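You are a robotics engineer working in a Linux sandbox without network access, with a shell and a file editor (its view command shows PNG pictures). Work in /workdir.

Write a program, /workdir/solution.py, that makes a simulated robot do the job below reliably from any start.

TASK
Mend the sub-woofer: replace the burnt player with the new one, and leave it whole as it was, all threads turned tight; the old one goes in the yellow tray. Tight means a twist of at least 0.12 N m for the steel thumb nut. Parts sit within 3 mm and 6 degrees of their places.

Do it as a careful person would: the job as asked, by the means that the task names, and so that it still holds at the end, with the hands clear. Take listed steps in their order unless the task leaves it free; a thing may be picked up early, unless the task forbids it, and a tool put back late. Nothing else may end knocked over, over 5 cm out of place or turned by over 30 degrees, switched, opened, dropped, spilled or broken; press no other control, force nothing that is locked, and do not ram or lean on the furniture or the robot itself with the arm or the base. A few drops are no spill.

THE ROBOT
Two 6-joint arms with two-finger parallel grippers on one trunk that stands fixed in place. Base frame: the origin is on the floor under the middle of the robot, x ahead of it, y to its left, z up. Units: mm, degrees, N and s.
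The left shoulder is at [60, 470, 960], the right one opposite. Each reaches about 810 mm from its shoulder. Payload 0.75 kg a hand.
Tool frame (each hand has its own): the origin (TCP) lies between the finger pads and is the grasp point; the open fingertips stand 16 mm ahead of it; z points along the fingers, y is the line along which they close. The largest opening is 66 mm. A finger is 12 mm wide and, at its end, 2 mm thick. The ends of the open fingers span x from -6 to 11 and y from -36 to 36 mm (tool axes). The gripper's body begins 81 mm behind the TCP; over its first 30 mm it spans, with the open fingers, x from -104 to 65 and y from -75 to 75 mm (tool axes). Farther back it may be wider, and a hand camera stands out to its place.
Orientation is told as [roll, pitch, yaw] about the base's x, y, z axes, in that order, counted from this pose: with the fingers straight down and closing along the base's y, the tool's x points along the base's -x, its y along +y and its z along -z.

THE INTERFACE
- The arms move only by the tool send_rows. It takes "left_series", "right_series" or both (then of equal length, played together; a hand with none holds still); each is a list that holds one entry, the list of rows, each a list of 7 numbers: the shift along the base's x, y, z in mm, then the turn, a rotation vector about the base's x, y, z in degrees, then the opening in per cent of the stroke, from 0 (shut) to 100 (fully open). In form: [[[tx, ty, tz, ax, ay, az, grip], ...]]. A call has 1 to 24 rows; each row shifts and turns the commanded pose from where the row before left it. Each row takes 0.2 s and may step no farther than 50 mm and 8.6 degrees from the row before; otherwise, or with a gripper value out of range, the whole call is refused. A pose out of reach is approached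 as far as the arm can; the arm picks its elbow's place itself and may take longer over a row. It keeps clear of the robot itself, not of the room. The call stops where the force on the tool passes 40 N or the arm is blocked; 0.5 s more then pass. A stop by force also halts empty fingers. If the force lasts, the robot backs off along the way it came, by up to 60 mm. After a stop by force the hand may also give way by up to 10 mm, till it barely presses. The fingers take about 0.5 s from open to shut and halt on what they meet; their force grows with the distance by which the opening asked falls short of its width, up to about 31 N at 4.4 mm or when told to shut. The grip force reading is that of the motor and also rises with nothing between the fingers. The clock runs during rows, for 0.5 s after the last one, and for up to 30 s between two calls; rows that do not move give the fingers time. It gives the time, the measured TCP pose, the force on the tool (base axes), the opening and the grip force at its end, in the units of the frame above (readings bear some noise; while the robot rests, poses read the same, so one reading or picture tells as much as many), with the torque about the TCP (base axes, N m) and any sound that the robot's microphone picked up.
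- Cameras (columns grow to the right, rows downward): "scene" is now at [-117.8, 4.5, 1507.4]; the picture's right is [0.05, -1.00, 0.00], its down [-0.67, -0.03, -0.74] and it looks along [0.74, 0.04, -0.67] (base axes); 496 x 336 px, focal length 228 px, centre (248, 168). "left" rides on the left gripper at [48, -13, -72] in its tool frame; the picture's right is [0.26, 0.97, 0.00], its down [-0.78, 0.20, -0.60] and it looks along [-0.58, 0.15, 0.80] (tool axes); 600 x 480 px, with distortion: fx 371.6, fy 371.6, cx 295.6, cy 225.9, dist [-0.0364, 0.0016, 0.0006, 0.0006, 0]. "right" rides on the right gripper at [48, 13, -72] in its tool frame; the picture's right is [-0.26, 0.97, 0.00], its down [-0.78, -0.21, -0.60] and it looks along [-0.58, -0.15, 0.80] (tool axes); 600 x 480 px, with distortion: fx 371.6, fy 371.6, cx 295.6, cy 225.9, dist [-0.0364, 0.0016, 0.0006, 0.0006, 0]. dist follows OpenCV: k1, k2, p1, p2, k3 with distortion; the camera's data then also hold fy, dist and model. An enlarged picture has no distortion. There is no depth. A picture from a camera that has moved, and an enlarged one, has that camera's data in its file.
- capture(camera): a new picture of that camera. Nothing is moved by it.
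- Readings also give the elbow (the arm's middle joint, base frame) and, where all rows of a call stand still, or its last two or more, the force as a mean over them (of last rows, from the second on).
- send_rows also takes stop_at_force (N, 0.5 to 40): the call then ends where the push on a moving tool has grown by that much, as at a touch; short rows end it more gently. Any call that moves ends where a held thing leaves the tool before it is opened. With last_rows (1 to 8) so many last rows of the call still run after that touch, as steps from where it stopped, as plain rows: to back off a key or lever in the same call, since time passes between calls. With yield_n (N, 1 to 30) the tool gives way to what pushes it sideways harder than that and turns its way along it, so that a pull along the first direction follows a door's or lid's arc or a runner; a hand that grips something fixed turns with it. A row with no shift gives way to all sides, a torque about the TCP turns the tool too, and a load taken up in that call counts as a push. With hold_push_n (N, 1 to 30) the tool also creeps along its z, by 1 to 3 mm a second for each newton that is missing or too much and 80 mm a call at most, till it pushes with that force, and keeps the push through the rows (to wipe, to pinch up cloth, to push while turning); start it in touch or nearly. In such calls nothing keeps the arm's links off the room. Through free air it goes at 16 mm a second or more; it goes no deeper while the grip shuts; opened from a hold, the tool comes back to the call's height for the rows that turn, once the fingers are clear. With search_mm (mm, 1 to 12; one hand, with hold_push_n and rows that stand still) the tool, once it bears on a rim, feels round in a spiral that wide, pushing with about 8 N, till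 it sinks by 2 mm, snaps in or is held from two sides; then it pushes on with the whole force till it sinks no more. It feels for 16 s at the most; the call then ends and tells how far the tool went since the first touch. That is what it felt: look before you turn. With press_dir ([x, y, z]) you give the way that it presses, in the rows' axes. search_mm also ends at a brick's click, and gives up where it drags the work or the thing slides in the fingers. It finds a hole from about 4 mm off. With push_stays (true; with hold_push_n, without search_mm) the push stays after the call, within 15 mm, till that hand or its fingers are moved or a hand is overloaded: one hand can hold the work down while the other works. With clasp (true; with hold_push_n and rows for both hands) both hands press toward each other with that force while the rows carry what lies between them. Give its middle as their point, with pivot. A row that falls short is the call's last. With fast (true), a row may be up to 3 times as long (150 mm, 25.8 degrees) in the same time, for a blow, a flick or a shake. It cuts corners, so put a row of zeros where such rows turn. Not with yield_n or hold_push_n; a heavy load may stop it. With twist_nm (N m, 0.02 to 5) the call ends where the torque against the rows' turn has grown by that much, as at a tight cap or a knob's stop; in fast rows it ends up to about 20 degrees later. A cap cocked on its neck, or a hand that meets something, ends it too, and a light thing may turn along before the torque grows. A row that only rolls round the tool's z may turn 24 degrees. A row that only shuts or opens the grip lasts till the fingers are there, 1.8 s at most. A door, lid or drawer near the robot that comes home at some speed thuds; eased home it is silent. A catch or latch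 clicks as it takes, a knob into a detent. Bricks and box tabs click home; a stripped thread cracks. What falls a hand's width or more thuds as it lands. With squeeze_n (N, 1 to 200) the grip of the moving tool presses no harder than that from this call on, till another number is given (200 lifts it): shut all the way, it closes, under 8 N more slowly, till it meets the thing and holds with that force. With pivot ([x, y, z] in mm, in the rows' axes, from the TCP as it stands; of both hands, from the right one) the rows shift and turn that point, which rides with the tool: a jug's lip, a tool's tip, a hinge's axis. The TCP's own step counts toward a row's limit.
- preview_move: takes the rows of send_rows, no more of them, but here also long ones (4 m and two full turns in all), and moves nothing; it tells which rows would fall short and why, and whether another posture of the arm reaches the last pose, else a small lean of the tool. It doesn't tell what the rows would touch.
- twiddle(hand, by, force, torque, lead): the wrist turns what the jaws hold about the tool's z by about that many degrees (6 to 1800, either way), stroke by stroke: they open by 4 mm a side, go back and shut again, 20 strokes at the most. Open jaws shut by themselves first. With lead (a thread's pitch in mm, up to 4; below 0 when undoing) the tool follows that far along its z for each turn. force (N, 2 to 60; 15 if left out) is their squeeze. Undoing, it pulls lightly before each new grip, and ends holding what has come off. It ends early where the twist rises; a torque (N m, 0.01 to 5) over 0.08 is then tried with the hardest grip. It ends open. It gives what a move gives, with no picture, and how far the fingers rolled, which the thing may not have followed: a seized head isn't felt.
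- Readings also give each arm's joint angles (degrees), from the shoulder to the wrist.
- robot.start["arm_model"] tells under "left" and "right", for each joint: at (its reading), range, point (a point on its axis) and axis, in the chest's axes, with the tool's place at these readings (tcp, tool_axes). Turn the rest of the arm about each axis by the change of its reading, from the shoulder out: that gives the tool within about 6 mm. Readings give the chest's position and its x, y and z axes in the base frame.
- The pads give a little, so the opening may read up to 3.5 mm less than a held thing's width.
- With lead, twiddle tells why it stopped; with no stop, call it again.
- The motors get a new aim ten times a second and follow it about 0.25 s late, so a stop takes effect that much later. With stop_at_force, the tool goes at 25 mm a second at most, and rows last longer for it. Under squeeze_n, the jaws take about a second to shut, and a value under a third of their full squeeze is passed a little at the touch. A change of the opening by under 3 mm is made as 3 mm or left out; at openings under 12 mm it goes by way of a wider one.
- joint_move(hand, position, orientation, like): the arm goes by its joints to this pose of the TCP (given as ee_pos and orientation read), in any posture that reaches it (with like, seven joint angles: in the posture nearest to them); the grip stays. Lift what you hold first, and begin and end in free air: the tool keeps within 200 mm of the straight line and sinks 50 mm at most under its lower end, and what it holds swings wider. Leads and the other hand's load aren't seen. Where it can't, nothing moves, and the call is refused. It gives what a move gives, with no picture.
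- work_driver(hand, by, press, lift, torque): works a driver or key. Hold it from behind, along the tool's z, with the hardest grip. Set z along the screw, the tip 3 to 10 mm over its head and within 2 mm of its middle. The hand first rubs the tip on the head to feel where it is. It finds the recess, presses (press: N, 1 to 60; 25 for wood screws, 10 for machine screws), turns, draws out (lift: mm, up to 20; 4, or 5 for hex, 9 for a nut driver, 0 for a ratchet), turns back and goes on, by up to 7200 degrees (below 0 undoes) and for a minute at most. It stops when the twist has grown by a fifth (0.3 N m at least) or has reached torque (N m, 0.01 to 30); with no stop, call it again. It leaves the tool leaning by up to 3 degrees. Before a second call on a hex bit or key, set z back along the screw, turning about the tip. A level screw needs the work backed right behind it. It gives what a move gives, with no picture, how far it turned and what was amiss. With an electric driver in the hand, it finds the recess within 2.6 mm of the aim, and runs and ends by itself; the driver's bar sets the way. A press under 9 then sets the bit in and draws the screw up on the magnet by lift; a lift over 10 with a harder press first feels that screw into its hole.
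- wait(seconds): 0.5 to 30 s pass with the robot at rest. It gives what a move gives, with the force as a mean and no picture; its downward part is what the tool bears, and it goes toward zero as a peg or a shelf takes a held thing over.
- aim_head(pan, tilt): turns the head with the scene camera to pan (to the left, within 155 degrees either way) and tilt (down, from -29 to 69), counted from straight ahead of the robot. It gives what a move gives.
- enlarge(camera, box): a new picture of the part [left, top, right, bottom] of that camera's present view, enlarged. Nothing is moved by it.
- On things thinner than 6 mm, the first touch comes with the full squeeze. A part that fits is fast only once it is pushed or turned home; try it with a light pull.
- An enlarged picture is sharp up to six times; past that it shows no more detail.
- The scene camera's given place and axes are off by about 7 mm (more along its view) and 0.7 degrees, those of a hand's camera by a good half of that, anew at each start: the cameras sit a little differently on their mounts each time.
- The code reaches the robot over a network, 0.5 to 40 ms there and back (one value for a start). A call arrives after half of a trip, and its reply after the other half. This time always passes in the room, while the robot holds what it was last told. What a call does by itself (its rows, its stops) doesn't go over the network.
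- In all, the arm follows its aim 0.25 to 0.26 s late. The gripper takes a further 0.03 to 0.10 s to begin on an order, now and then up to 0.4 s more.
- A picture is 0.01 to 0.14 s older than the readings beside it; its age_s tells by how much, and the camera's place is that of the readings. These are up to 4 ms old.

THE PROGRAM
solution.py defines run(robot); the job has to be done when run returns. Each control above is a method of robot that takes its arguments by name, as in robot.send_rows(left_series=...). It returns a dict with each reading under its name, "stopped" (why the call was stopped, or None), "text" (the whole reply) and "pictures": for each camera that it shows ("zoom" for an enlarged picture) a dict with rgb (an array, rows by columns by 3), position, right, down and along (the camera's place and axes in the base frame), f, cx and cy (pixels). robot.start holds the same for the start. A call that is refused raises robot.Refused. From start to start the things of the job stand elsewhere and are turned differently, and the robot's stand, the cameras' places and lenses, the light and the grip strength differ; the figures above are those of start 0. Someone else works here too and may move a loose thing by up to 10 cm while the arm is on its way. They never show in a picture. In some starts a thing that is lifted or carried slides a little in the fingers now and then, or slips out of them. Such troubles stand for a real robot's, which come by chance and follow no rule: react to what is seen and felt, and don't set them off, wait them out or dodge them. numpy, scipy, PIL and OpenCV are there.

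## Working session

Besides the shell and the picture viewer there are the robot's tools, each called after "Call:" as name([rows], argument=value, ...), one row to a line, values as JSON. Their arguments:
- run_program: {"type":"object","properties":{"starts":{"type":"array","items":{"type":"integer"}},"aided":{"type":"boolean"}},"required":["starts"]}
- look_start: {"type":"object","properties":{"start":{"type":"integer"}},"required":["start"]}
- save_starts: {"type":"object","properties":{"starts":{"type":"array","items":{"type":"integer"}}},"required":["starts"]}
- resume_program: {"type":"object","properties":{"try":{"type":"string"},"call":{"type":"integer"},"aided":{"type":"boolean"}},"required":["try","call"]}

Start 0 reads:
time: 0.0
left_ee_pos: [311.2, 168.2, 1056.8]
left_orientation: [0.6, 0.4, -0.2]
left_force: [-0.4, 0.6, 0.1]
left_torque: [0.03, 0.03, 0.01]
left_grip_width: 65.9
left_grasp_force: 0.2
left_joint angles: [50.3, 6.9, 0.0, 82.0, 0.0, 91.9, 50.0]
left_elbow: [120.9, 397.1, 1251.0]
right_ee_pos: [271.2, -99.5, 1062.4]
right_orientation: [-0.7, 0.4, 0.3]
right_force: [0.5, 0.0, 0.1]
right_torque: [0.02, 0.02, 0.0]
right_grip_width: 65.9
right_grasp_force: 0.1
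right_joint angles: [60.3, 14.0, 0.0, 71.0, 0.0, 95.8, 60.0]
right_elbow: [125.0, -356.9, 1237.1]
chest position: [-0.1, 0.2, 960.2]
chest axes: [[1.0, 0.0, 0.0], [0.0, 1.0, 0.0], [0.0, 0.0, 1.0]]
head pan, tilt: [2.9, 42.3]
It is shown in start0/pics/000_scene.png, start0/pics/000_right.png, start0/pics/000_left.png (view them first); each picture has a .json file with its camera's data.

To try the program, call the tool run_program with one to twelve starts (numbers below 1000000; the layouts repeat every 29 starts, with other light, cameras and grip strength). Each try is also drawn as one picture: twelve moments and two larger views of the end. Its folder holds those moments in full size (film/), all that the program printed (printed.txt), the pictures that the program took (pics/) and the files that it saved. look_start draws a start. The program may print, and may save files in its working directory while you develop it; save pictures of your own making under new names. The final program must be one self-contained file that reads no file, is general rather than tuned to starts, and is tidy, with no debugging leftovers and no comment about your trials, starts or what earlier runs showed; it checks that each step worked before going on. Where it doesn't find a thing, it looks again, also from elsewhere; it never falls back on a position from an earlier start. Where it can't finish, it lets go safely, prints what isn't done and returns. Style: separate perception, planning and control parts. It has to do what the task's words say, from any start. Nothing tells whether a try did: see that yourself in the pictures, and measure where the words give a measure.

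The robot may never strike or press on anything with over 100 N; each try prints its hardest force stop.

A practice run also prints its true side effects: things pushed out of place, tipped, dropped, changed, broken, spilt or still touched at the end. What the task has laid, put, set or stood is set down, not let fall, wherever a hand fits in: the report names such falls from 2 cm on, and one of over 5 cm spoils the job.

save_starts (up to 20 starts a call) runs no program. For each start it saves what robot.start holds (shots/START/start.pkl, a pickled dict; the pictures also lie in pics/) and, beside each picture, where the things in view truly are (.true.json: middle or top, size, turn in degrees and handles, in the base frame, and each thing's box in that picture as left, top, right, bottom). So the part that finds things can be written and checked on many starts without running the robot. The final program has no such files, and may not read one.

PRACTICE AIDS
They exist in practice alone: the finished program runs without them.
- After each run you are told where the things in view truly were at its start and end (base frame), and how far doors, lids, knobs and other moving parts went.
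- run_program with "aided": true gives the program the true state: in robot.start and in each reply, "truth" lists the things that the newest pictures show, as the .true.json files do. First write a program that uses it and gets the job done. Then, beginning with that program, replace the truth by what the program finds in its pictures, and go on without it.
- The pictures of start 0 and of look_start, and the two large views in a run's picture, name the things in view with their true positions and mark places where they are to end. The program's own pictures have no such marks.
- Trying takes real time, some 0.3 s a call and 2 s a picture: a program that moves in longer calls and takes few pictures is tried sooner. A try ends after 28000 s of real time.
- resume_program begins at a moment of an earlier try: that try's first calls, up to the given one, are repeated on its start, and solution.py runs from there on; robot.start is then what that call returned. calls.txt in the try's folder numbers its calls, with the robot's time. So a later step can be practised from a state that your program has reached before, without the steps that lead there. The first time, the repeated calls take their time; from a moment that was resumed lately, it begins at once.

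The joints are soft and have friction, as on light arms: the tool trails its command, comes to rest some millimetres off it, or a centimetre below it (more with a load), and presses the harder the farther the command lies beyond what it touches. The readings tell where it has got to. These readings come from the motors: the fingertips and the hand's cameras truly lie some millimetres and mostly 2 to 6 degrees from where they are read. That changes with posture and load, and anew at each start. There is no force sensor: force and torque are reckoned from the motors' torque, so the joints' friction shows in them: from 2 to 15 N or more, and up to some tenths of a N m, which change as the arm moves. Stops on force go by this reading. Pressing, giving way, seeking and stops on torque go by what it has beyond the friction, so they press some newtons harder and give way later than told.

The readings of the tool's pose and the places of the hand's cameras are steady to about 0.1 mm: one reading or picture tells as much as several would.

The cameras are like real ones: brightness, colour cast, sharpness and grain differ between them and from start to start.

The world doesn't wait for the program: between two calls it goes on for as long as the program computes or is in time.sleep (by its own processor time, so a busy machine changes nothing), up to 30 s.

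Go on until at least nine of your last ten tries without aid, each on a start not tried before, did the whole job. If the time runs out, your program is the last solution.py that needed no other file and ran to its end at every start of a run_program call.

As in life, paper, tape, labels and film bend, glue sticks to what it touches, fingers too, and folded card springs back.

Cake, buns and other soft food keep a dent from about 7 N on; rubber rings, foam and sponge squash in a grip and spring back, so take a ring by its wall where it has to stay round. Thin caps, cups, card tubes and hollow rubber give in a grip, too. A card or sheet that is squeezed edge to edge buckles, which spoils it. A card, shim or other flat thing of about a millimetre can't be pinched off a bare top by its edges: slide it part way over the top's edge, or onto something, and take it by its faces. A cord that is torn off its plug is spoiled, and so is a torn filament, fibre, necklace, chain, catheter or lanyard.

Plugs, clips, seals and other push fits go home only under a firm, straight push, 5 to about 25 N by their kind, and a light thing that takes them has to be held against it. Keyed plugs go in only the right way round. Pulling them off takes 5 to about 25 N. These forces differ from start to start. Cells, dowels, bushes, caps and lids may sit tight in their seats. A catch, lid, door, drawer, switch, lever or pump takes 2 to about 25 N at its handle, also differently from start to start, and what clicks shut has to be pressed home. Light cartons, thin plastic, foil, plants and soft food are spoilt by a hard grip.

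```bash
cd /workdir; ls -laR . | head -50; cat start0/pics/*.json; nproc; free -g; python3 -c "import cv2, scipy, numpy; print(cv2.__version__, scipy.__version__, numpy.__version__)"
```

```text
.:
total 16
drwxr-xr-x  4 agent agent 4096 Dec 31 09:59 .
drwxr-xr-x 22 root  root  4096 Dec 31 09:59 ..
drwxr-xr-x  2 agent agent 4096 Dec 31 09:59 pics
drwxr-xr-x  3 agent agent 4096 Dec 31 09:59 start0

./pics:
total 8
drwxr-xr-x 2 agent agent 4096 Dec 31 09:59 .
drwxr-xr-x 4 agent agent 4096 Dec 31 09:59 ..

./start0:
total 12
drwxr-xr-x 3 agent agent 4096 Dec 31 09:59 .
drwxr-xr-x 4 agent agent 4096 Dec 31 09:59 ..
drwxr-xr-x 2 agent agent 4096 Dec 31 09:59 pics

./start0/pics:
total 996
drwxr-xr-x 2 agent agent   4096 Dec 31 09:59 .
drwxr-xr-x 3 agent agent   4096 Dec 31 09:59 ..
-rw-r--r-- 1 agent agent    272 Jan  1  1970 000_left.json
-rw-r--r-- 1 agent agent 431037 Jan  1  1970 000_left.png
-rw-r--r-- 1 agent agent    274 Jan  1  1970 000_right.json
-rw-r--r-- 1 agent agent 331369 Jan  1  1970 000_right.png
-rw-r--r-- 1 agent agent    195 Jan  1  1970 000_scene.json
-rw-r--r-- 1 agent agent 230619 Jan  1  1970 000_scene.png
{"position": [263.4, 156.1, 1128.8], "right": [-0.2512, 0.9679, 0.013], "down": [0.7809, 0.1946, 0.5936], "along": [0.572, 0.1593, -0.8047], "f": 371.6, "cx": 295.6, "cy": 225.9, "fy": 371.6, "dist": [-0.0364, 0.0016, 0.0006, 0.0006, 0], "model": "radial", "age_s": 0.049}{"position": [222.9, -85.0, 1135.3], "right": [0.252, 0.9676, -0.0129], "down": [0.7806, -0.1954, 0.5937], "along": [0.572, -0.1597, -0.8047], "f": 371.6, "cx": 295.6, "cy": 225.9, "fy": 371.6, "dist": [-0.0364, 0.0016, 0.0006, 0.0006, 0], "model": "radial", "age_s": 0.021}{"position": [-117.8, 4.5, 1507.4], "right": [0.0512, -0.9987, 0.0], "down": [-0.6726, -0.0345, -0.7392], "along":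 [0.7382, 0.0379, -0.6735], "f": 228.0, "cx": 248.0, "cy": 168.0, "age_s": 0.021}2
               total        used        free      shared  buff/cache   available
Mem:               3           0           3           0           0           3
Swap:              0           0           0
4.12.0 1.16.1 2.3.5
```

View /workdir/start0/pics/000_scene.png

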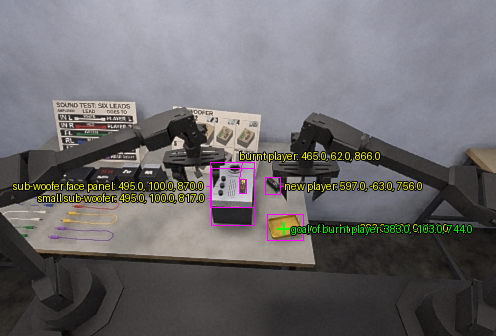

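View /workdir/start0/pics/000_right.png

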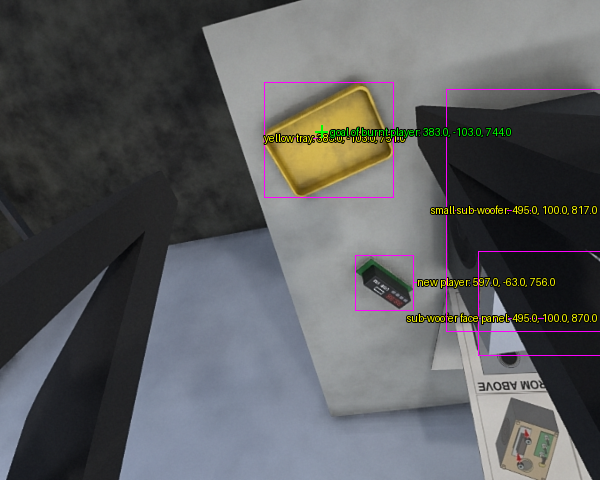

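View /workdir/start0/pics/000_left.png

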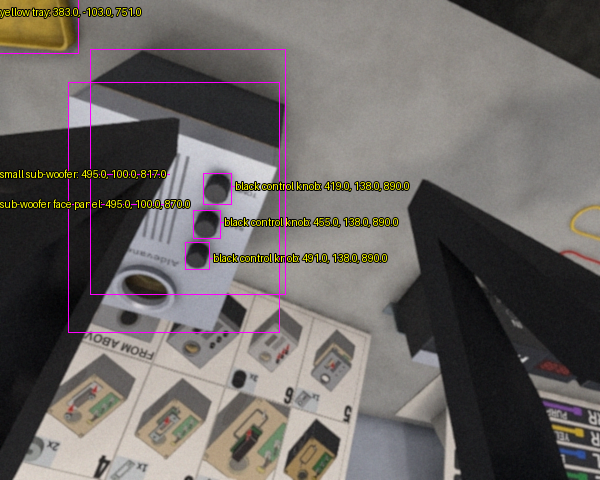

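Call:
save_starts(starts=[0,1,2,3,4,5,6,7,8,9,10,11,12,13,14,15,16,17,18,19])

```text
shots/0: start.pkl, pics/000_scene.true.json, pics/000_right.true.json, pics/000_left.true.json
shots/1: start.pkl, pics/000_scene.true.json, pics/000_right.true.json, pics/000_left.true.json
shots/2: start.pkl, pics/000_scene.true.json, pics/000_right.true.json, pics/000_left.true.json
shots/3: start.pkl, pics/000_scene.true.json, pics/000_right.true.json, pics/000_left.true.json
shots/4: start.pkl, pics/000_scene.true.json, pics/000_right.true.json, pics/000_left.true.json
shots/5: start.pkl, pics/000_scene.true.json, pics/000_right.true.json, pics/000_left.true.json
shots/6: start.pkl, pics/000_scene.true.json, pics/000_right.true.json, pics/000_left.true.json
shots/7: start.pkl, pics/000_scene.true.json, pics/000_right.true.json, pics/000_left.true.json
shots/8: start.pkl, pics/000_scene.true.json, pics/000_right.true.json, pics/000_left.true.json
shots/9: start.pkl, pics/000_scene.true.json, pics/000_right.true.json, pics/000_left.true.json
shots/10: start.pkl, pics/000_scene.true.json, pics/000_right.true.json, pics/000_left.true.json
shots/11: start.pkl, pics/000_scene.true.json, pics/000_right.true.json, pics/000_left.true.json
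shots/12: start.pkl, pics/000_scene.true.json, pics/000_right.true.json, pics/000_left.true.json
shots/13: start.pkl, pics/000_scene.true.json, pics/000_right.true.json, pics/000_left.true.json
shots/14: start.pkl, pics/000_scene.true.json, pics/000_right.true.json, pics/000_left.true.json
shots/15: start.pkl, pics/000_scene.true.json, pics/000_right.true.json, pics/000_left.true.json
shots/16: start.pkl, pics/000_scene.true.json, pics/000_right.true.json, pics/000_left.true.json
shots/17: start.pkl, pics/000_scene.true.json, pics/000_right.true.json, pics/000_left.true.json
shots/18: start.pkl, pics/000_scene.true.json, pics/000_right.true.json, pics/000_left.true.json
shots/19: start.pkl, pics/000_scene.true.json, pics/000_right.true.json, pics/000_left.true.json
```

Call:
look_start(start=1)

```text
time: 0.0
left_ee_pos: [338.5, 98.6, 1023.7]
left_orientation: [0.7, 0.6, -0.3]
left_force: [-0.2, -0.7, -0.2]
left_torque: [-0.04, -0.03, -0.01]
left_grip_width: 65.9
left_grasp_force: 0.1
left_joint angles: [53.1, 22.0, 0.0, 66.5, 0.0, 92.4, 52.8]
left_elbow: [161.0, 336.1, 1216.1]
right_ee_pos: [380.2, -266.0, 1072.6]
right_orientation: [-0.5, 0.7, 0.1]
right_force: [0.2, 0.1, 1.0]
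right_torque: [0.01, 0.02, -0.04]
right_grip_width: 65.9
right_grasp_force: 0.0
right_joint angles: [32.5, 4.5, 0.0, 82.0, 0.0, 94.3, 32.3]
right_elbow: [130.1, -425.2, 1254.0]
chest position: [0.0, -0.0, 960.0]
chest axes: [[1.0, 0.0, 0.0], [0.0, 1.0, 0.0], [0.0, 0.0, 1.0]]
head pan, tilt: [-21.1, 45.5]
pictures: runs/002_start1/pics/000_scene.png, runs/002_start1/pics/000_right.png, runs/002_start1/pics/000_left.png
```

```bash
cd /workdir; ls -R . | head -60
```

```text
.:
pics
runs
shots
start0

./pics:

./runs:
002_start1

./runs/002_start1:
pics

./runs/002_start1/pics:
000_left.json
000_left.png
000_right.json
000_right.png
000_scene.json
000_scene.png

./shots:
0
1
10
11
12
13
14
15
16
17
18
19
2
3
4
5
6
7
8
9

./shots/0:
pics
start.pkl

./shots/0/pics:
000_left.json
000_left.png
000_left.true.json
000_right.json
000_right.png
000_right.true.json
000_scene.json
000_scene.png
000_scene.true.json

./shots/1:
```

```bash
cd /workdir; for f in shots/0/pics/*.true.json; do echo $f; cat $f; echo; done; python3 -c "
import pickle
d=pickle.load(open('shots/0/start.pkl','rb'))
for k,v in d.items():
    if k!='pictures': print(k,':',v)
print({k:list(v.keys()) for k,v in d['pictures'].items()})
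"
```

```text
shots/0/pics/000_left.true.json
{"time_s": 0.0, "things": [{"name": "new player", "centre": [597.0, -63.0, 756.0], "size": [30.0, 84.0, 33.0], "yaw": 128.0, "tilt": 0, "foot_top_z": [740.0, 773.0]}, {"name": "sub-woofer face panel", "centre": [495.0, 100.0, 870.0], "size": [150.0, 210.0, 40.0], "yaw": -90.0, "tilt": 0, "foot_top_z": [850.0, 890.0], "box": [68, 82, 279, 332]}, {"name": "black control knob", "centre": [419.0, 138.0, 890.0], "size": [18.0, 18.0, 15.0], "yaw": -90.0, "tilt": 0, "foot_top_z": [883.0, 898.0], "box": [203, 173, 231, 204]}, {"name": "black control knob", "centre": [455.0, 138.0, 890.0], "size": [18.0, 18.0, 15.0], "yaw": -90.0, "tilt": 0, "foot_top_z": [883.0, 898.0], "box": [193, 210, 220, 238]}, {"name": "black control knob", "centre": [491.0, 138.0, 890.0], "size": [18.0, 18.0, 15.0], "yaw": -90.0, "tilt": 0, "foot_top_z": [883.0, 898.0], "box": [185, 242, 209, 269]}, {"name": "burnt player", "centre": [465.0, 62.0, 866.0], "size": [30.0, 84.0, 33.0], "yaw": -90.0, "tilt": 0, "foot_top_z": [850.0, 883.0]}, {"name": "yellow tray", "top": [383.0, -103.0, 744.0], "size": [114.0, 79.0], "yaw": 105.0}, {"name": "small sub-woofer", "centre": [495.0, 100.0, 817.0], "size": [150.0, 210.0, 154.0], "yaw": -90.0, "tilt": 0, "foot_top_z": [740.0, 894.0], "box": [90, 49, 285, 294]}, {"name": "yellow tray", "centre": [383.0, -103.0, 751.0], "size": [120.0, 85.0, 22.0], "yaw": 105.0, "tilt": 0, "foot_top_z": [740.0, 762.0], "box": [-27, -33, 78, 53]}]}
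shots/0/pics/000_right.true.json
{"time_s": 0.0, "things": [{"name": "new player", "centre": [597.0, -63.0, 756.0], "size": [30.0, 84.0, 33.0], "yaw": 128.0, "tilt": 0, "foot_top_z": [740.0, 773.0], "box": [355, 255, 413, 310]}, {"name": "sub-woofer face panel", "centre": [495.0, 100.0, 870.0], "size": [150.0, 210.0, 40.0], "yaw": -90.0, "tilt": 0, "foot_top_z": [850.0, 890.0], "box": [478, 251, 622, 355]}, {"name": "black control knob", "centre": [419.0, 138.0, 890.0], "size": [18.0, 18.0, 15.0], "yaw": -90.0, "tilt": 0, "foot_top_z": [883.0, 898.0]}, {"name": "black control knob", "centre": [455.0, 138.0, 890.0], "size": [18.0, 18.0, 15.0], "yaw": -90.0, "tilt": 0, "foot_top_z": [883.0, 898.0]}, {"name": "black control knob", "centre": [491.0, 138.0, 890.0], "size": [18.0, 18.0, 15.0], "yaw": -90.0, "tilt": 0, "foot_top_z": [883.0, 898.0]}, {"name": "burnt player", "centre": [465.0, 62.0, 866.0], "size": [30.0, 84.0, 33.0], "yaw": -90.0, "tilt": 0, "foot_top_z": [850.0, 883.0]}, {"name": "yellow tray", "top": [383.0, -103.0, 744.0], "size": [114.0, 79.0], "yaw": 105.0}, {"name": "small sub-woofer", "centre": [495.0, 100.0, 817.0], "size": [150.0, 210.0, 154.0], "yaw": -90.0, "tilt": 0, "foot_top_z": [740.0, 894.0], "box": [446, 89, 621, 331]}, {"name": "yellow tray", "centre": [383.0, -103.0, 751.0], "size": [120.0, 85.0, 22.0], "yaw": 105.0, "tilt": 0, "foot_top_z": [740.0, 762.0], "box": [264, 82, 393, 197]}]}
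shots/0/pics/000_scene.true.json
{"time_s": 0.0, "things": [{"name": "new player", "centre": [597.0, -63.0, 756.0], "size": [30.0, 84.0, 33.0], "yaw": 128.0, "tilt": 0, "foot_top_z": [740.0, 773.0], "box": [265, 177, 280, 194]}, {"name": "sub-woofer face panel", "centre": [495.0, 100.0, 870.0], "size": [150.0, 210.0, 40.0], "yaw": -90.0, "tilt": 0, "foot_top_z": [850.0, 890.0], "box": [210, 162, 254, 207]}, {"name": "black control knob", "centre": [419.0, 138.0, 890.0], "size": [18.0, 18.0, 15.0], "yaw": -90.0, "tilt": 0, "foot_top_z": [883.0, 898.0]}, {"name": "black control knob", "centre": [455.0, 138.0, 890.0], "size": [18.0, 18.0, 15.0], "yaw": -90.0, "tilt": 0, "foot_top_z": [883.0, 898.0]}, {"name": "black control knob", "centre": [491.0, 138.0, 890.0], "size": [18.0, 18.0, 15.0], "yaw": -90.0, "tilt": 0, "foot_top_z": [883.0, 898.0]}, {"name": "burnt player", "centre": [465.0, 62.0, 866.0], "size": [30.0, 84.0, 33.0], "yaw": -90.0, "tilt": 0, "foot_top_z": [850.0, 883.0], "box": [239, 179, 246, 193]}, {"name": "yellow tray", "top": [383.0, -103.0, 744.0], "size": [114.0, 79.0], "yaw": 105.0}, {"name": "small sub-woofer", "centre": [495.0, 100.0, 817.0], "size": [150.0, 210.0, 154.0], "yaw": -90.0, "tilt": 0, "foot_top_z": [740.0, 894.0], "box": [211, 168, 254, 225]}, {"name": "yellow tray", "centre": [383.0, -103.0, 751.0], "size": [120.0, 85.0, 22.0], "yaw": 105.0, "tilt": 0, "foot_top_z": [740.0, 762.0], "box": [267, 214, 303, 240]}]}
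stopped : None
text : time: 0.0
left_ee_pos: [311.2, 168.2, 1056.8]
left_orientation: [0.6, 0.4, -0.2]
left_force: [-0.4, 0.6, 0.1]
left_torque: [0.03, 0.03, 0.01]
left_grip_width: 65.9
left_grasp_force: 0.2
left_joint angles: [50.3, 6.9, 0.0, 82.0, 0.0, 91.9, 50.0]
left_elbow: [120.9, 397.1, 1251.0]
right_ee_pos: [271.2, -99.5, 1062.4]
right_orientation: [-0.7, 0.4, 0.3]
right_force: [0.5, 0.0, 0.1]
right_torque: [0.02, 0.02, 0.0]
right_grip_width: 65.9
right_grasp_force: 0.1
right_joint angles: [60.3, 14.0, 0.0, 71.0, 0.0, 95.8, 60.0]
right_elbow: [125.0, -356.9, 1237.1]
chest position: [-0.1, 0.2, 960.2]
chest axes: [[1.0, 0.0, 0.0], [0.0, 1.0, 0.0], [0.0, 0.0, 1.0]]
head pan, tilt: [2.9, 42.3]
time : 0.0
left_ee_pos : [311.2, 168.2, 1056.8]
left_orientation : [0.6, 0.4, -0.2]
left_force : [-0.4, 0.6, 0.1]
left_torque : [0.03, 0.03, 0.01]
left_grip_width : 65.9
left_grasp_force : 0.2
left_joint angles : [50.3, 6.9, 0.0, 82.0, 0.0, 91.9, 50.0]
left_elbow : [120.9, 397.1, 1251.0]
right_ee_pos : [271.2, -99.5, 1062.4]
right_orientation : [-0.7, 0.4, 0.3]
right_force : [0.5, 0.0, 0.1]
right_torque : [0.02, 0.02, 0.0]
right_grip_width : 65.9
right_grasp_force : 0.1
right_joint angles : [60.3, 14.0, 0.0, 71.0, 0.0, 95.8, 60.0]
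right_elbow : [125.0, -356.9, 1237.1]
chest position : [-0.1, 0.2, 960.2]
chest axes : [[1.0, 0.0, 0.0], [0.0, 1.0, 0.0], [0.0, 0.0, 1.0]]
head pan, tilt : [2.9, 42.3]
arm_model : {'left': {'at': [50.26, 6.94, 0.01, 81.95, -0.02, 91.88, 49.97], 'range': [[-175.0, 175.0], [-104.0, 70.0], [0.0, 0.0], [2.0, 178.0], [-175.0, 175.0], [-105.0, 126.0], [-175.0, 175.0]], 'point': [[60.0, 470.0, -48.1], [60.0, 470.0, 0.0], [60.0, 470.0, 0.0], [121.0, 396.7, 290.6], [248.8, 242.9, 294.5], [312.7, 166.0, 296.4], [311.8, 167.1, 191.7]], 'axis': [[0.0, 0.0, -1.0], [0.769, 0.6393, 0.0], [0.0, 0.0, 0.0], [0.769, 0.6393, 0.0], [-0.6392, 0.7688, -0.0194], [0.769, 0.6393, 0.0003], [0.0084, -0.0105, 0.9999]], 'slides': [False, False, False, False, False, False, False], 'tcp': [311.1, 168.1, 96.7], 'tool_axes': [[-1.0, 0.0042, 0.0076], [0.0043, 0.9999, 0.0105], [-0.0076, 0.0105, -0.9999]]}, 'right': {'at': [60.32, 14.04, 0.01, 71.03, 0.04, 95.78, 60.01], 'range': [[-175.0, 175.0], [-104.0, 70.0], [0.0, 0.0], [2.0, 178.0], [-175.0, 175.0], [-105.0, 126.0], [-175.0, 175.0]], 'point': [[60.0, -470.0, -48.0], [60.0, -470.0, 0.0], [60.0, -470.0, 0.0], [124.6, -356.6, 276.6], [223.3, -183.4, 293.7], [272.6, -96.9, 302.3], [271.8, -98.2, 197.6]], 'axis': [[0.0, 0.0, 1.0], [-0.8688, 0.4951, 0.0], [0.0, 0.0, 0.0], [-0.8688, 0.4951, 0.0], [0.4933, 0.8656, 0.0858], [-0.8689, 0.4951, 0.0007], [-0.008, -0.0126, -0.9999]], 'slides': [False, False, False, False, False, False, False], 'tcp': [271.1, -99.4, 102.6], 'tool_axes': [[-1.0, -0.0048, 0.0073], [-0.0049, 0.9999, -0.0125], [-0.0072, -0.0126, -0.9999]]}}
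{'scene': ['position', 'right', 'down', 'along', 'f', 'cx', 'cy', 'age_s', 'rgb'], 'right': ['position', 'right', 'down', 'along', 'f', 'cx', 'cy', 'fy', 'dist', 'model', 'age_s', 'rgb'], 'left': ['position', 'right', 'down', 'along', 'f', 'cx', 'cy', 'fy', 'dist', 'model', 'age_s', 'rgb']}
```

Call:
save_starts(starts=[20,21,22,23,24,25,26,27,28])

```text
shots/20: start.pkl, pics/000_scene.true.json, pics/000_right.true.json, pics/000_left.true.json
shots/21: start.pkl, pics/000_scene.true.json, pics/000_right.true.json, pics/000_left.true.json
shots/22: start.pkl, pics/000_scene.true.json, pics/000_right.true.json, pics/000_left.true.json
shots/23: start.pkl, pics/000_scene.true.json, pics/000_right.true.json, pics/000_left.true.json
shots/24: start.pkl, pics/000_scene.true.json, pics/000_right.true.json, pics/000_left.true.json
shots/25: start.pkl, pics/000_scene.true.json, pics/000_right.true.json, pics/000_left.true.json
shots/26: start.pkl, pics/000_scene.true.json, pics/000_right.true.json, pics/000_left.true.json
shots/27: start.pkl, pics/000_scene.true.json, pics/000_right.true.json, pics/000_left.true.json
shots/28: start.pkl, pics/000_scene.true.json, pics/000_right.true.json, pics/000_left.true.json
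```

View /workdir/runs/002_start1/pics/000_scene.png

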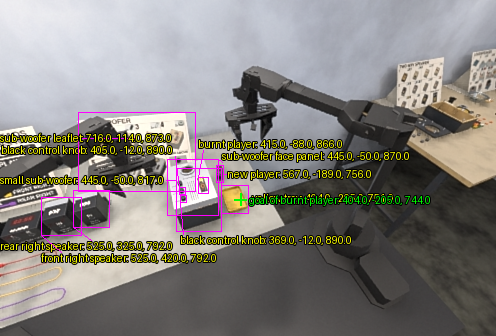

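```bash
cd /workdir; cat > /tmp/l.py <<'E'
import json,glob,pickle
allnames={}
for s in range(29):
    th={}
    for c in ['scene','left','right']:
        for t in json.load(open(f'shots/{s}/pics/000_{c}.true.json'))['things']:
            if 'centre' in t:
                th[t['name']]=t
                allnames[t['name']]=t
    d=pickle.load(open(f'shots/{s}/start.pkl','rb'))
    print(s,' | '.join(f"{n[:9]} {[int(v) for v in th[n]['centre']]} {th[n]['yaw']:.0f}" if n in th else '-' for n in ['small sub-woofer','new player','yellow tray','sub-woofer leaflet']), d['chest position'], d['head pan, tilt'])
for n,t in allnames.items(): print(t)
E
python3 /tmp/l.py
cat > solution.py <<'E'
import numpy as np
def run(robot):
    s=robot.start
    rows=[[-10,30,5,0,0,0,100]]*8
    rowsr=[[-10,-30,5,0,0,0,100]]*8
    r=robot.send_rows(left_series=[rows],right_series=[rowsr])
    print(r['text']); print(r.keys(), r['pictures'].keys())
    r=robot.aim_head(pan=8,tilt=38)
    print(r['text'])
    r=robot.capture(camera='scene')
    print(r['text'])
    print(r.get('truth'))
    for box in ([190,110,300,190],[195,115,255,160],[240,120,300,165],[195,145,255,190],[240,145,300,190],[200,165,310,250]):
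        r=robot.enlarge(camera='scene',box=box)
        print(r['text'], {k:(v if k!='rgb' else v.shape) for k,v in r['pictures']['zoom'].items()})
E
```

```text
0 small sub [495, 100, 817] -90 | new playe [597, -63, 756] 128 | yellow tr [383, -103, 751] 105 | - [-0.1, 0.2, 960.2] [2.9, 42.3]
1 small sub [445, -50, 817] -90 | new playe [567, -189, 756] 73 | yellow tr [404, -205, 751] 178 | sub-woofe [716, 114, 873] -101 [0.0, -0.0, 960.0] [-21.1, 45.5]
2 small sub [495, 100, 817] -90 | new playe [457, -60, 756] -125 | yellow tr [342, -100, 751] -79 | - [-0.0, 0.0, 959.9] [8.8, 51.0]
3 small sub [395, 150, 817] -90 | new playe [504, 4, 756] -113 | yellow tr [325, -16, 751] -100 | sub-woofe [702, 342, 873] -89 [-0.1, 0.0, 960.0] [3.3, 48.3]
4 small sub [495, 100, 817] -90 | new playe [510, -63, 756] -149 | yellow tr [320, -114, 751] -87 | - [0.1, -0.3, 959.8] [6.6, 43.8]
5 small sub [445, 50, 817] -90 | new playe [528, -114, 756] 152 | yellow tr [383, -112, 751] -4 | - [-0.1, -0.2, 960.2] [-21.8, 40.5]
6 small sub [445, 100, 817] -90 | new playe [496, -46, 756] -176 | yellow tr [363, -86, 751] -121 | sub-woofe [718, 199, 873] -98 [0.0, 0.0, 960.1] [16.3, 54.5]
7 small sub [395, 150, 817] -90 | new playe [362, -96, 756] -117 | yellow tr [332, 7, 751] -9 | - [-0.0, 0.0, 960.1] [12.9, 62.8]
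8 small sub [495, 100, 817] -90 | new playe [544, -45, 756] 45 | yellow tr [311, -96, 751] -96 | - [-0.0, 0.0, 960.1] [-3.7, 59.2]
9 small sub [495, 100, 817] -90 | new playe [481, -124, 756] -123 | yellow tr [335, -75, 751] -99 | - [-0.1, -0.1, 959.9] [0.9, 50.3]
10 small sub [445, 50, 817] -90 | new playe [605, -58, 756] -8 | yellow tr [382, -148, 751] 13 | - [-0.0, -0.1, 960.0] [-14.5, 50.7]
11 small sub [495, 150, 817] -90 | new playe [390, 305, 756] 7 | yellow tr [397, -15, 751] -111 | - [-0.0, -0.1, 960.0] [12.1, 46.5]
12 small sub [395, 50, 817] -90 | new playe [308, 212, 756] 142 | yellow tr [373, -155, 751] -142 | - [0.0, -0.0, 960.2] [13.1, 48.9]
13 small sub [445, 0, 817] -90 | new playe [313, 151, 756] 76 | yellow tr [355, -202, 751] 134 | - [0.1, -0.2, 960.0] [-25.1, 64.4]
14 small sub [545, 150, 817] -90 | new playe [524, -43, 756] -144 | yellow tr [382, -22, 751] 85 | - [0.0, -0.0, 959.9] [23.2, 52.5]
15 small sub [495, 100, 817] -90 | new playe [553, -35, 756] 156 | yellow tr [359, -83, 751] -133 | - [0.2, -0.0, 960.0] [6.5, 52.7]
16 small sub [445, 50, 817] -90 | new playe [442, -141, 756] -19 | yellow tr [304, -154, 751] -79 | sub-woofe [703, 163, 873] -85 [-0.1, 0.0, 959.9] [-7.1, 52.3]
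17 small sub [395, 150, 817] -90 | new playe [301, 18, 756] -92 | yellow tr [361, -67, 751] 3 | - [-0.1, -0.0, 959.9] [11.4, 60.4]
18 small sub [445, 0, 817] -90 | new playe [550, -161, 756] -137 | yellow tr [341, -204, 751] -88 | - [0.0, 0.0, 959.9] [-24.6, 59.4]
19 small sub [495, 100, 817] -90 | new playe [549, -58, 756] -17 | yellow tr [314, -90, 751] -87 | sub-woofe [727, 195, 873] -90 [0.1, 0.0, 960.0] [-12.4, 49.1]
20 small sub [495, 100, 817] -90 | new playe [482, -47, 756] 79 | yellow tr [354, -91, 751] -111 | - [0.2, -0.1, 960.1] [-18.6, 57.5]
21 small sub [445, 0, 817] -90 | new playe [482, -175, 756] -75 | yellow tr [353, -197, 751] -102 | sub-woofe [706, 97, 873] -96 [0.1, 0.1, 960.0] [9.5, 46.9]
22 small sub [445, 0, 817] -90 | new playe [500, -146, 756] 23 | yellow tr [330, -199, 751] -79 | sub-woofe [719, 78, 873] -90 [0.0, -0.0, 960.1] [-17.8, 50.2]
23 small sub [495, 100, 817] -90 | new playe [522, -99, 756] 114 | yellow tr [342, -104, 751] -67 | - [0.1, -0.0, 959.9] [5.4, 55.4]
24 small sub [395, 100, 817] -90 | new playe [500, -54, 756] 34 | yellow tr [340, -92, 751] 93 | sub-woofe [689, 334, 873] -83 [-0.2, 0.0, 959.9] [-3.7, 45.4]
25 small sub [495, 150, 817] -90 | new playe [494, -19, 756] 13 | yellow tr [387, -5, 751] -90 | - [0.2, -0.1, 960.2] [13.5, 51.0]
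26 small sub [495, 100, 817] -90 | new playe [520, -79, 756] 116 | yellow tr [316, -6, 751] -99 | - [0.1, 0.1, 960.1] [17.3, 42.8]
27 small sub [445, 100, 817] -90 | new playe [542, -111, 756] 73 | yellow tr [407, -73, 751] -117 | sub-woofe [725, 258, 873] -91 [-0.0, 0.1, 959.9] [-5.0, 44.2]
28 small sub [495, 100, 817] -90 | new playe [547, -91, 756] 155 | yellow tr [318, -96, 751] -102 | - [0.1, 0.0, 959.9] [16.3, 55.5]
{'name': 'new player', 'centre': [547.0, -91.0, 756.0], 'size': [30.0, 84.0, 33.0], 'yaw': 155.0, 'tilt': 0, 'foot_top_z': [740.0, 773.0], 'box': [308, 196, 387, 242]}
{'name': 'sub-woofer face panel', 'centre': [495.0, 100.0, 870.0], 'size': [150.0, 210.0, 40.0], 'yaw': -90.0, 'tilt': 0, 'foot_top_z': [850.0, 890.0], 'box': [486, 51, 621, 329]}
{'name': 'black control knob', 'centre': [491.0, 138.0, 890.0], 'size': [18.0, 18.0, 15.0], 'yaw': -90.0, 'tilt': 0, 'foot_top_z': [883.0, 898.0]}
{'name': 'burnt player', 'centre': [465.0, 62.0, 866.0], 'size': [30.0, 84.0, 33.0], 'yaw': -90.0, 'tilt': 0, 'foot_top_z': [850.0, 883.0]}
{'name': 'small sub-woofer', 'centre': [495.0, 100.0, 817.0], 'size': [150.0, 210.0, 154.0], 'yaw': -90.0, 'tilt': 0, 'foot_top_z': [740.0, 894.0], 'box': [449, -4, 621, 301]}
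{'name': 'yellow tray', 'centre': [318.0, -96.0, 751.0], 'size': [120.0, 85.0, 22.0], 'yaw': -102.0, 'tilt': 0, 'foot_top_z': [740.0, 762.0], 'box': [207, -36, 372, 51]}
{'name': 'clamp frame', 'centre': [365.0, 62.0, 861.0], 'size': [38.0, 126.0, 5.0], 'yaw': -90.0, 'tilt': 0, 'foot_top_z': [859.0, 864.0]}
{'name': 'rear right speaker', 'centre': [525.0, 475.0, 792.0], 'size': [72.0, 80.0, 103.0], 'yaw': -90.0, 'tilt': 0, 'foot_top_z': [740.0, 843.0]}
{'name': 'sub-woofer leaflet', 'centre': [725.0, 258.0, 873.0], 'size': [420.0, 193.0, 265.0], 'yaw': -91.0, 'tilt': 0, 'foot_top_z': [740.0, 1005.0], 'box': [479, 278, 596, 487]}
{'name': 'front right speaker', 'centre': [575.0, 570.0, 792.0], 'size': [72.0, 80.0, 103.0], 'yaw': -90.0, 'tilt': 0, 'foot_top_z': [740.0, 843.0]}
{'name': 'purple jack plug', 'centre': [330.0, 764.0, 746.0], 'size': [12.0, 12.0, 51.0], 'yaw': -180.0, 'tilt': 90, 'foot_top_z': [738.0, 753.0]}
{'name': 'yellow jack plug', 'centre': [400.0, 763.0, 746.0], 'size': [12.0, 12.0, 51.0], 'yaw': -1.0, 'tilt': 90, 'foot_top_z': [740.0, 752.0]}
{'name': 'yellow audio lead', 'centre': [383.0, 652.0, 742.0], 'corners': [[365.0, 740.0, 746.0], [369.0, 576.0, 742.0], [397.0, 575.0, 742.0], [400.0, 740.0, 746.0]], 'top_z': 746.0}
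{'name': 'red jack plug', 'centre': [473.0, 763.0, 746.0], 'size': [12.0, 12.0, 51.0], 'yaw': -1.0, 'tilt': 90, 'foot_top_z': [740.0, 752.0]}
{'name': 'red audio lead', 'centre': [455.0, 665.0, 743.0], 'corners': [[437.0, 740.0, 746.0], [440.0, 601.0, 742.0], [469.0, 603.0, 742.0], [473.0, 740.0, 746.0]], 'top_z': 746.0}
{'name': 'test player', 'centre': [575.0, 683.0, 777.0], 'size': [104.0, 80.0, 74.0], 'yaw': -90.0, 'tilt': 0, 'foot_top_z': [740.0, 814.0]}
{'name': 'test amplifier', 'centre': [575.0, 888.0, 777.0], 'size': [256.0, 80.0, 74.0], 'yaw': -90.0, 'tilt': 0, 'foot_top_z': [740.0, 814.0]}
```

Call:
run_program(starts=[0], aided=true)

```text
start 0: the program ran to its end; ended at 4 s after 9 calls; force stops 0; side effects: none; picture: runs/004_start0/film.png
truly, at the start (base frame, mm): new player middle [597.0, -63.0, 756.0], turned 128.0 degrees; sub-woofer face panel middle [495.0, 100.0, 870.0], turned -90.0 degrees; black control knob middle [419.0, 138.0, 890.0], turned -90.0 degrees; black control knob middle [455.0, 138.0, 890.0], turned -90.0 degrees; black control knob middle [491.0, 138.0, 890.0], turned -90.0 degrees; burnt player middle [465.0, 62.0, 866.0], turned -90.0 degrees; yellow tray top [383.0, -103.0, 744.0], turned 105.0 degrees; small sub-woofer middle [495.0, 100.0, 817.0], turned -90.0 degrees; yellow tray middle [383.0, -103.0, 751.0], turned 105.0 degrees
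truly, at the end (base frame, mm): new player middle [597.0, -63.0, 756.0], turned 128.0 degrees; clamp frame middle [465.0, 62.0, 861.0], turned -90.0 degrees; sub-woofer face panel middle [495.0, 100.0, 870.0], turned -90.0 degrees; black control knob middle [419.0, 138.0, 890.0], turned -90.0 degrees; black control knob middle [455.0, 138.0, 890.0], turned -90.0 degrees; black control knob middle [491.0, 138.0, 890.0], turned -90.0 degrees; burnt player middle [465.0, 62.0, 866.0], turned -90.0 degrees; yellow tray top [383.0, -103.0, 744.0], turned 105.0 degrees
890.0]}, {'name': 'black control knob', 'centre': [419.0, 138.0, 890.0], 'size': [18.0, 18.0, 15.0], 'yaw': -90.0, 'tilt': 0, 'foot_top_z': [883.0, 898.0]}, {'name': 'black control knob', 'centre': [455.0, 138.0, 890.0], 'size': [18.0, 18.0, 15.0], 'yaw': -90.0, 'tilt': 0, 'foot_top_z': [883.0, 898.0]}, {'name': 'black control knob', 'centre': [491.0, 138.0, 890.0], 'size': [18.0, 18.0, 15.0], 'yaw': -90.0, 'tilt': 0, 'foot_top_z': [883.0, 898.0]}, {'name': 'burnt player', 'centre': [465.0, 62.0, 866.0], 'size': [30.0, 84.0, 33.0], 'yaw': -90.0, 'tilt': 0, 'foot_top_z': [850.0, 883.0]}, {'name': 'yellow tray', 'top': [383.0, -103.0, 744.0], 'size': [114.0, 79.0], 'yaw': 105.0}]
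4.20 times; it has an f, cx and cy of its own {'position': array([-115.2,   12.9, 1514.2]), 'right': array([ 0.1398, -0.9902,  0.    ]), 'down': array([-0.6099, -0.0861, -0.7878]), 'along': array([ 0.7801,  0.1101, -0.6159]), 'f': 957.5, 'cx': 260.6, 'cy': 243.6, 'age_s': 0.026, 'rgb': (336, 496, 3)}
7.47 times; it has an f, cx and cy of its own {'position': array([-115.2,   12.9, 1514.2]), 'right': array([ 0.1398, -0.9902,  0.    ]), 'down': array([-0.6099, -0.0861, -0.7878]), 'along': array([ 0.7801,  0.1101, -0.6159]), 'f': 1702.2, 'cx': 419.7, 'cy': 395.7, 'age_s': 0.033, 'rgb': (336, 496, 3)}
7.47 times; it has an f, cx and cy of its own {'position': array([-115.2,   12.9, 1514.3]), 'right': array([ 0.1398, -0.9902,  0.    ]), 'down': array([-0.6099, -0.0861, -0.7878]), 'along': array([ 0.7801,  0.1101, -0.6159]), 'f': 1702.2, 'cx': 83.7, 'cy': 358.4, 'age_s': 0.039, 'rgb': (336, 496, 3)}
7.47 times; it has an f, cx and cy of its own {'position': array([-115.2,   12.9, 1514.3]), 'right': array([ 0.1398, -0.9902,  0.    ]), 'down': array([-0.6099, -0.0861, -0.7878]), 'along': array([ 0.7801,  0.1101, -0.6159]), 'f': 1702.2, 'cx': 419.7, 'cy': 171.7, 'age_s': 0.046, 'rgb': (336, 496, 3)}
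7.47 times; it has an f, cx and cy of its own {'position': array([-115.2,   12.9, 1514.3]), 'right': array([ 0.1398, -0.9902,  0.    ]), 'down': array([-0.6099, -0.0861, -0.7878]), 'along': array([ 0.7801,  0.1101, -0.6159]), 'f': 1702.2, 'cx': 83.7, 'cy': 171.7, 'age_s': 0.029, 'rgb': (336, 496, 3)}
3.95 times; it has an f, cx and cy of its own {'position': array([-115.2,   12.9, 1514.3]), 'right': array([ 0.1398, -0.9902,  0.    ]), 'down': array([-0.6099, -0.0861, -0.7878]), 'along': array([ 0.7801,  0.1101, -0.6159]), 'f': 901.1, 'cx': 220.3, 'cy': 11.9, 'age_s': 0.025, 'rgb': (336, 496, 3)}
```

```bash
cd /workdir; ls runs/004_start0 runs/004_start0/pics; head -c 2500 runs/004_start0/printed.txt; cat runs/004_start0/calls.txt
mkdir -p tools view; cat > tools/mont.py <<'E'
import sys,cv2,numpy as np
out=sys.argv[1]; cols=int(sys.argv[2]); sc=float(sys.argv[3]); fs=sys.argv[4:]
ims=[cv2.imread(f) for f in fs]
h=max(i.shape[0] for i in ims); w=max(i.shape[1] for i in ims)
rows=(len(ims)+cols-1)//cols
M=np.zeros((rows*h,cols*w,3),np.uint8)
for k,i in enumerate(ims):
    i=i.copy(); cv2.putText(i,fs[k].split('/')[-1][:-4] if len(set(f.rsplit('/',1)[0] for f in fs))==1 else fs[k].split('/')[1]+' '+fs[k].split('/')[-1][:-4],(3,14),0,0.5,(0,255,255),1)
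    M[k//cols*h:k//cols*h+i.shape[0],k%cols*w:k%cols*w+i.shape[1]]=i
if sc!=1: M=cv2.resize(M,None,fx=sc,fy=sc,interpolation=cv2.INTER_AREA if sc<1 else cv2.INTER_CUBIC)
cv2.imwrite(out,M,[cv2.IMWRITE_JPEG_QUALITY,90])
E
python3 tools/mont.py view/a.jpg 3 1 runs/004_start0/pics/*zoom.png
```

```text
runs/004_start0:
calls.txt
film
film.png
pics
printed.txt
solution.py

runs/004_start0/pics:
000_left.json
000_left.png
000_right.json
000_right.png
000_scene.json
000_scene.png
003_scene.json
003_scene.png
004_zoom.json
004_zoom.png
005_zoom.json
005_zoom.png
006_zoom.json
006_zoom.png
007_zoom.json
007_zoom.png
008_zoom.json
008_zoom.png
009_zoom.json
009_zoom.png
time: 2.1
left_ee_pos: [233.1, 406.6, 1100.7]
left_orientation: [-0.1, 0.3, -0.2]
left_force: [4.3, -0.7, 2.6]
left_torque: [-0.07, -0.23, 0.02]
left_grip_width: 65.9
left_grasp_force: 0.2
left_joint angles: [19.9, -32.3, 0.0, 111.7, 0.2, 100.8, 19.7]
left_elbow: [-43.0, 507.1, 1245.0]
right_ee_pos: [193.2, -337.6, 1107.5]
right_orientation: [-0.1, 0.1, 0.2]
right_force: [2.2, 2.2, 3.9]
right_torque: [0.05, -0.19, -0.06]
right_grip_width: 65.9
right_grasp_force: 0.0
right_joint angles: [44.8, -31.4, 0.0, 109.8, 0.1, 101.8, 44.6]
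right_elbow: [-15.3, -543.8, 1247.1]
left joints allow a turn about the tool's z of: [190.0, -150.0]
right joints allow a turn about the tool's z of: [130.0, -220.0]
chest position: [-0.1, 0.2, 960.2]
chest axes: [[1.0, 0.0, 0.0], [0.0, 1.0, 0.0], [0.0, 0.0, 1.0]]
head pan, tilt: [2.9, 42.3]
dict_keys(['stopped', 'text', 'time', 'left_ee_pos', 'left_orientation', 'left_force', 'left_torque', 'left_grip_width', 'left_grasp_force', 'left_joint angles', 'left_elbow', 'right_ee_pos', 'right_orientation', 'right_force', 'right_torque', 'right_grip_width', 'right_grasp_force', 'right_joint angles', 'right_elbow', "left joints allow a turn about the tool's z of", "right joints allow a turn about the tool's z of", 'chest position', 'chest axes', 'head pan, tilt', 'truth', 'pictures']) dict_keys([])
time: 3.2
left_ee_pos: [232.6, 407.1, 1100.1]
left_orientation: [-0.1, 0.4, -0.2]
left_force: [4.3, -1.7, 1.9]
left_torque: [0.03, -0.15, 0.02]
left_grip_width: 65.9
left_grasp_force: 0.0
left_joint angles: [19.9, -32.3, 0.0, 111.8, 0.2, 100.8, 19.6]
left_elbow: [-43.0, 507.1, 1245.0]
right_ee_pos: [192.7, -338.3, 1107.5]
right_orientation: [-0.2, 0.2, 0.2]
right_force: [2.7, 3.9, 2.8]
right_torque: [0.03, -0.21, -0.01]
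right_grip_width: 65.9
right_grasp_force: 0.0
right_joint angles: [44.8, -31.5, 0.0, 109.9, 0.1, 101.9, 44.5]
right_elbow: [-15.1, -544.9, 1247.1]
chest position: [-0.1, 0.2, 960.2]
chest axes: [[1.0, 0.0, 0.0], [0.0, 1.0, 0.0], [0.0, 0.0, 1.0]]
head pan, tilt: [8.0, 38.0]
taken
[{'name': 'new player', 'centre': [597.0, -63.0, 756.0], 'size': [30.0, 84.0, 33.0], 'yaw': 128.0, 'tilt': 0, 'foot_top_z': [740.0, 773.0]}, {'name': 'sub-woofer face panel', 'centre': [495.0, 100.0, 870.0], 'size': [150.0, 210.0, 40.0], 'yaw': -90.0, 'tilt': 0, 'foot_top_z': [850.0, 890.0]}, {'name': 'black control knob', 'centre': [419.0, 138.0, 890.0], 'size': [18.0, 18.0, 15.0], 'yaw': -90.0, 'tilt': 0, 'foot_top_z': [883.0, 898.0]}, {'name': 'black c1 2.1 s send_rows
2 3.2 s aim_head
3 3.3 s capture
4 3.3 s enlarge
5 3.4 s enlarge
6 3.4 s enlarge
7 3.4 s enlarge
8 3.5 s enlarge
9 3.5 s enlarge
```

View /workdir/view/a.jpg

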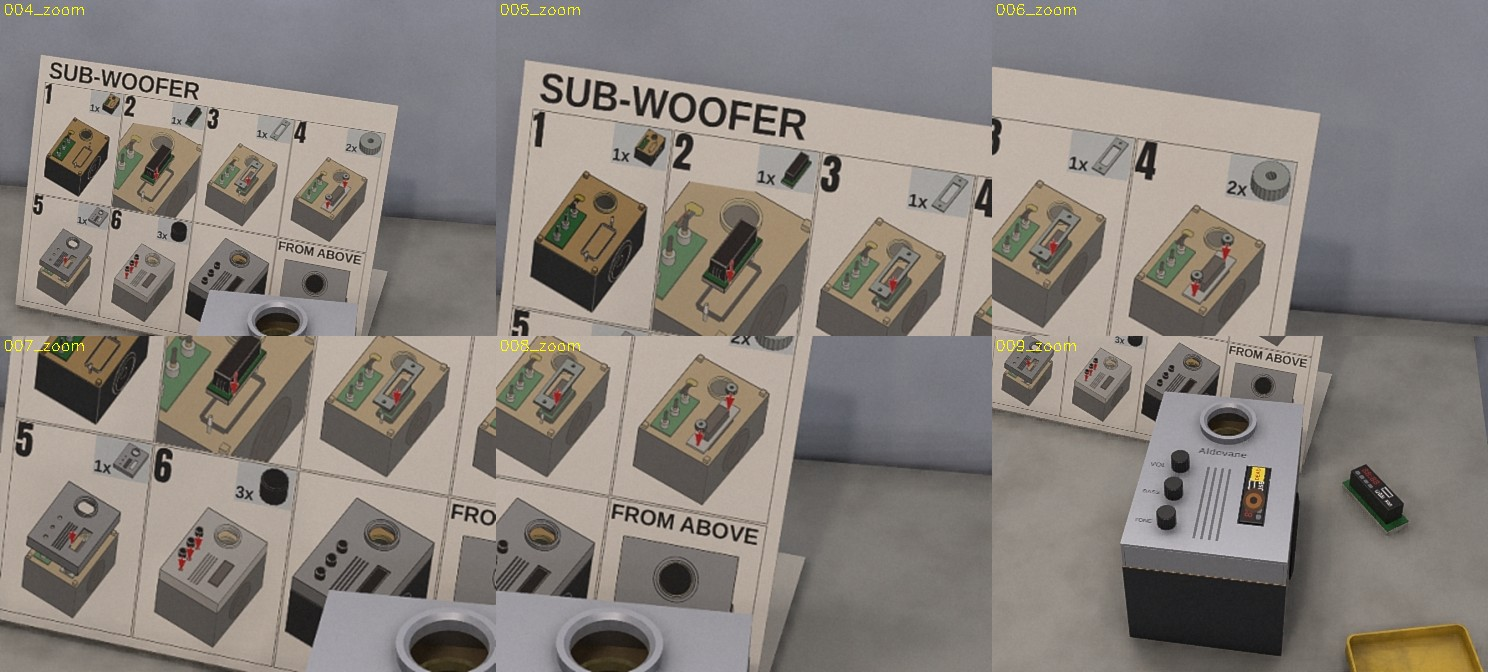

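```bash
cd /workdir
cat > dev.py <<'E'
import numpy as np, pickle, cv2
from scipy.spatial.transform import Rotation as Rot
R0=np.diag([-1.,1,-1])
def ori(rpy): return Rot.from_euler('xyz',rpy,degrees=True).as_matrix()@R0
class Arm:
    def __init__(s,robot,side):
        s.r=robot; s.side=side; s.last=robot.start
        s.p,s.R=s.meas(); s.g=s.last[side+'_grip_width']/0.66 if s.last[side+'_grasp_force']<3 else 0
        s.g=min(s.g,100)
    def meas(s):
        return np.array(s.last[s.side+'_ee_pos']),ori(s.last[s.side+'_orientation'])
    def rows(s,rows,**k):
        for i in range(0,len(rows),24):
            s.last=s.r.send_rows(**{s.side+'_series':[[list(map(float,x)) for x in rows[i:i+24]]]},**k)
            if s.last['stopped']: print('STOP',s.last['stopped']); break
        return s.last
    def move(s,p,R=None,g=None,step=30,hold=0,**k):
        p=np.array(p,float); R=s.R if R is None else R
        if g is not None: s.g=g
        d=p-s.p; w=Rot.from_matrix(R@s.R.T).as_rotvec(degrees=True)
        n=int(max(1,np.ceil(np.linalg.norm(d)/step),np.ceil(np.linalg.norm(w)/8)))
        s.rows([[*(d/n),*(w/n),s.g]]*n+[[0]*6+[s.g]]*hold,**k); s.p=p; s.R=R
        return s.last
    def rel(s,d,**k): return s.move(s.p+np.array(d,float),**k)
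    def grip(s,g,n=1,**k):
        s.g=g; return s.rows([[0]*6+[g]]*n,**k)
    def show(s,t=''):
        L=s.last; a=s.side
        print(t,'t',L['time'],'cmd',s.p.round(1),'pos',L[a+'_ee_pos'],'o',L[a+'_orientation'],'F',L[a+'_force'],'T',L[a+'_torque'],'w',L[a+'_grip_width'],L[a+'_grasp_force'])
    def cap(s):
        r=s.r.capture(camera=s.side); return r['pictures'][s.side]
def extra(r):
    return [l for l in r['text'].split('\n') if not l.startswith(('left','right','time','chest','head'))]
E
cat > solution.py <<'E'
from dev import *
def run(robot):
    L=Arm(robot,'left'); Rr=Arm(robot,'right')
    Rr.move([250,-300,1080],ori([0,0,0])); Rr.show()
    for g in (100,60,30,0):
        L.grip(g,2); L.show(); L.cap()
    L.grip(100)
    for p,o in (([455,138,960],[0,0,0]),([455,138,925],[0,0,0]),([465,62,925],[0,0,0]),([560,100,930],[0,0,0]),([520,100,1000],[0,30,0]),([540,100,930],[0,30,0]),([600,180,990],[0,-20,0]),([600,280,960],[0,-20,0])):
        L.move(p,ori(o),hold=2); L.show(); r=robot.capture(camera='left')
    print(r.keys(), r['text'])
    r=robot.enlarge(camera='left',box=[150,100,450,340]); print(r['text'],r['pictures']['zoom']['rgb'].shape)
    L.move([300,300,1050],ori([0,0,0])); L.show()
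    for p,o in (([590,-63,900],[0,0,0]),([597,-63,810],[0,0,38]),([597,-63,810],[0,0,-52])):
        Rr.move(p,ori(o),hold=2); Rr.show(); Rr.cap()
E
```

```text
(no output)
```

Call:
run_program(starts=[0])

```text
start 0: the program crashed; ended at 0 s after 0 calls; force stops 0; side effects: none; picture: runs/005_start0/film.png
truly, at the start (base frame, mm): new player middle [597.0, -63.0, 756.0], turned 128.0 degrees; sub-woofer face panel middle [495.0, 100.0, 870.0], turned -90.0 degrees; black control knob middle [419.0, 138.0, 890.0], turned -90.0 degrees; black control knob middle [455.0, 138.0, 890.0], turned -90.0 degrees; black control knob middle [491.0, 138.0, 890.0], turned -90.0 degrees; burnt player middle [465.0, 62.0, 866.0], turned -90.0 degrees; yellow tray top [383.0, -103.0, 744.0], turned 105.0 degrees; small sub-woofer middle [495.0, 100.0, 817.0], turned -90.0 degrees; yellow tray middle [383.0, -103.0, 751.0], turned 105.0 degrees
truly, at the end (base frame, mm): new player middle [597.0, -63.0, 756.0], turned 128.0 degrees; sub-woofer face panel middle [495.0, 100.0, 870.0], turned -90.0 degrees; black control knob middle [419.0, 138.0, 890.0], turned -90.0 degrees; black control knob middle [455.0, 138.0, 890.0], turned -90.0 degrees; black control knob middle [491.0, 138.0, 890.0], turned -90.0 degrees; burnt player middle [465.0, 62.0, 866.0], turned -90.0 degrees; yellow tray top [383.0, -103.0, 744.0], turned 105.0 degrees; small sub-woofer middle [495.0, 100.0, 817.0], turned -90.0 degrees; yellow tray middle [383.0, -103.0, 751.0], turned 105.0 degrees
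Traceback (most recent call last):
  File "solution.py", line 1, in <module>
    from dev import *
ModuleNotFoundError: No module named 'dev'
```

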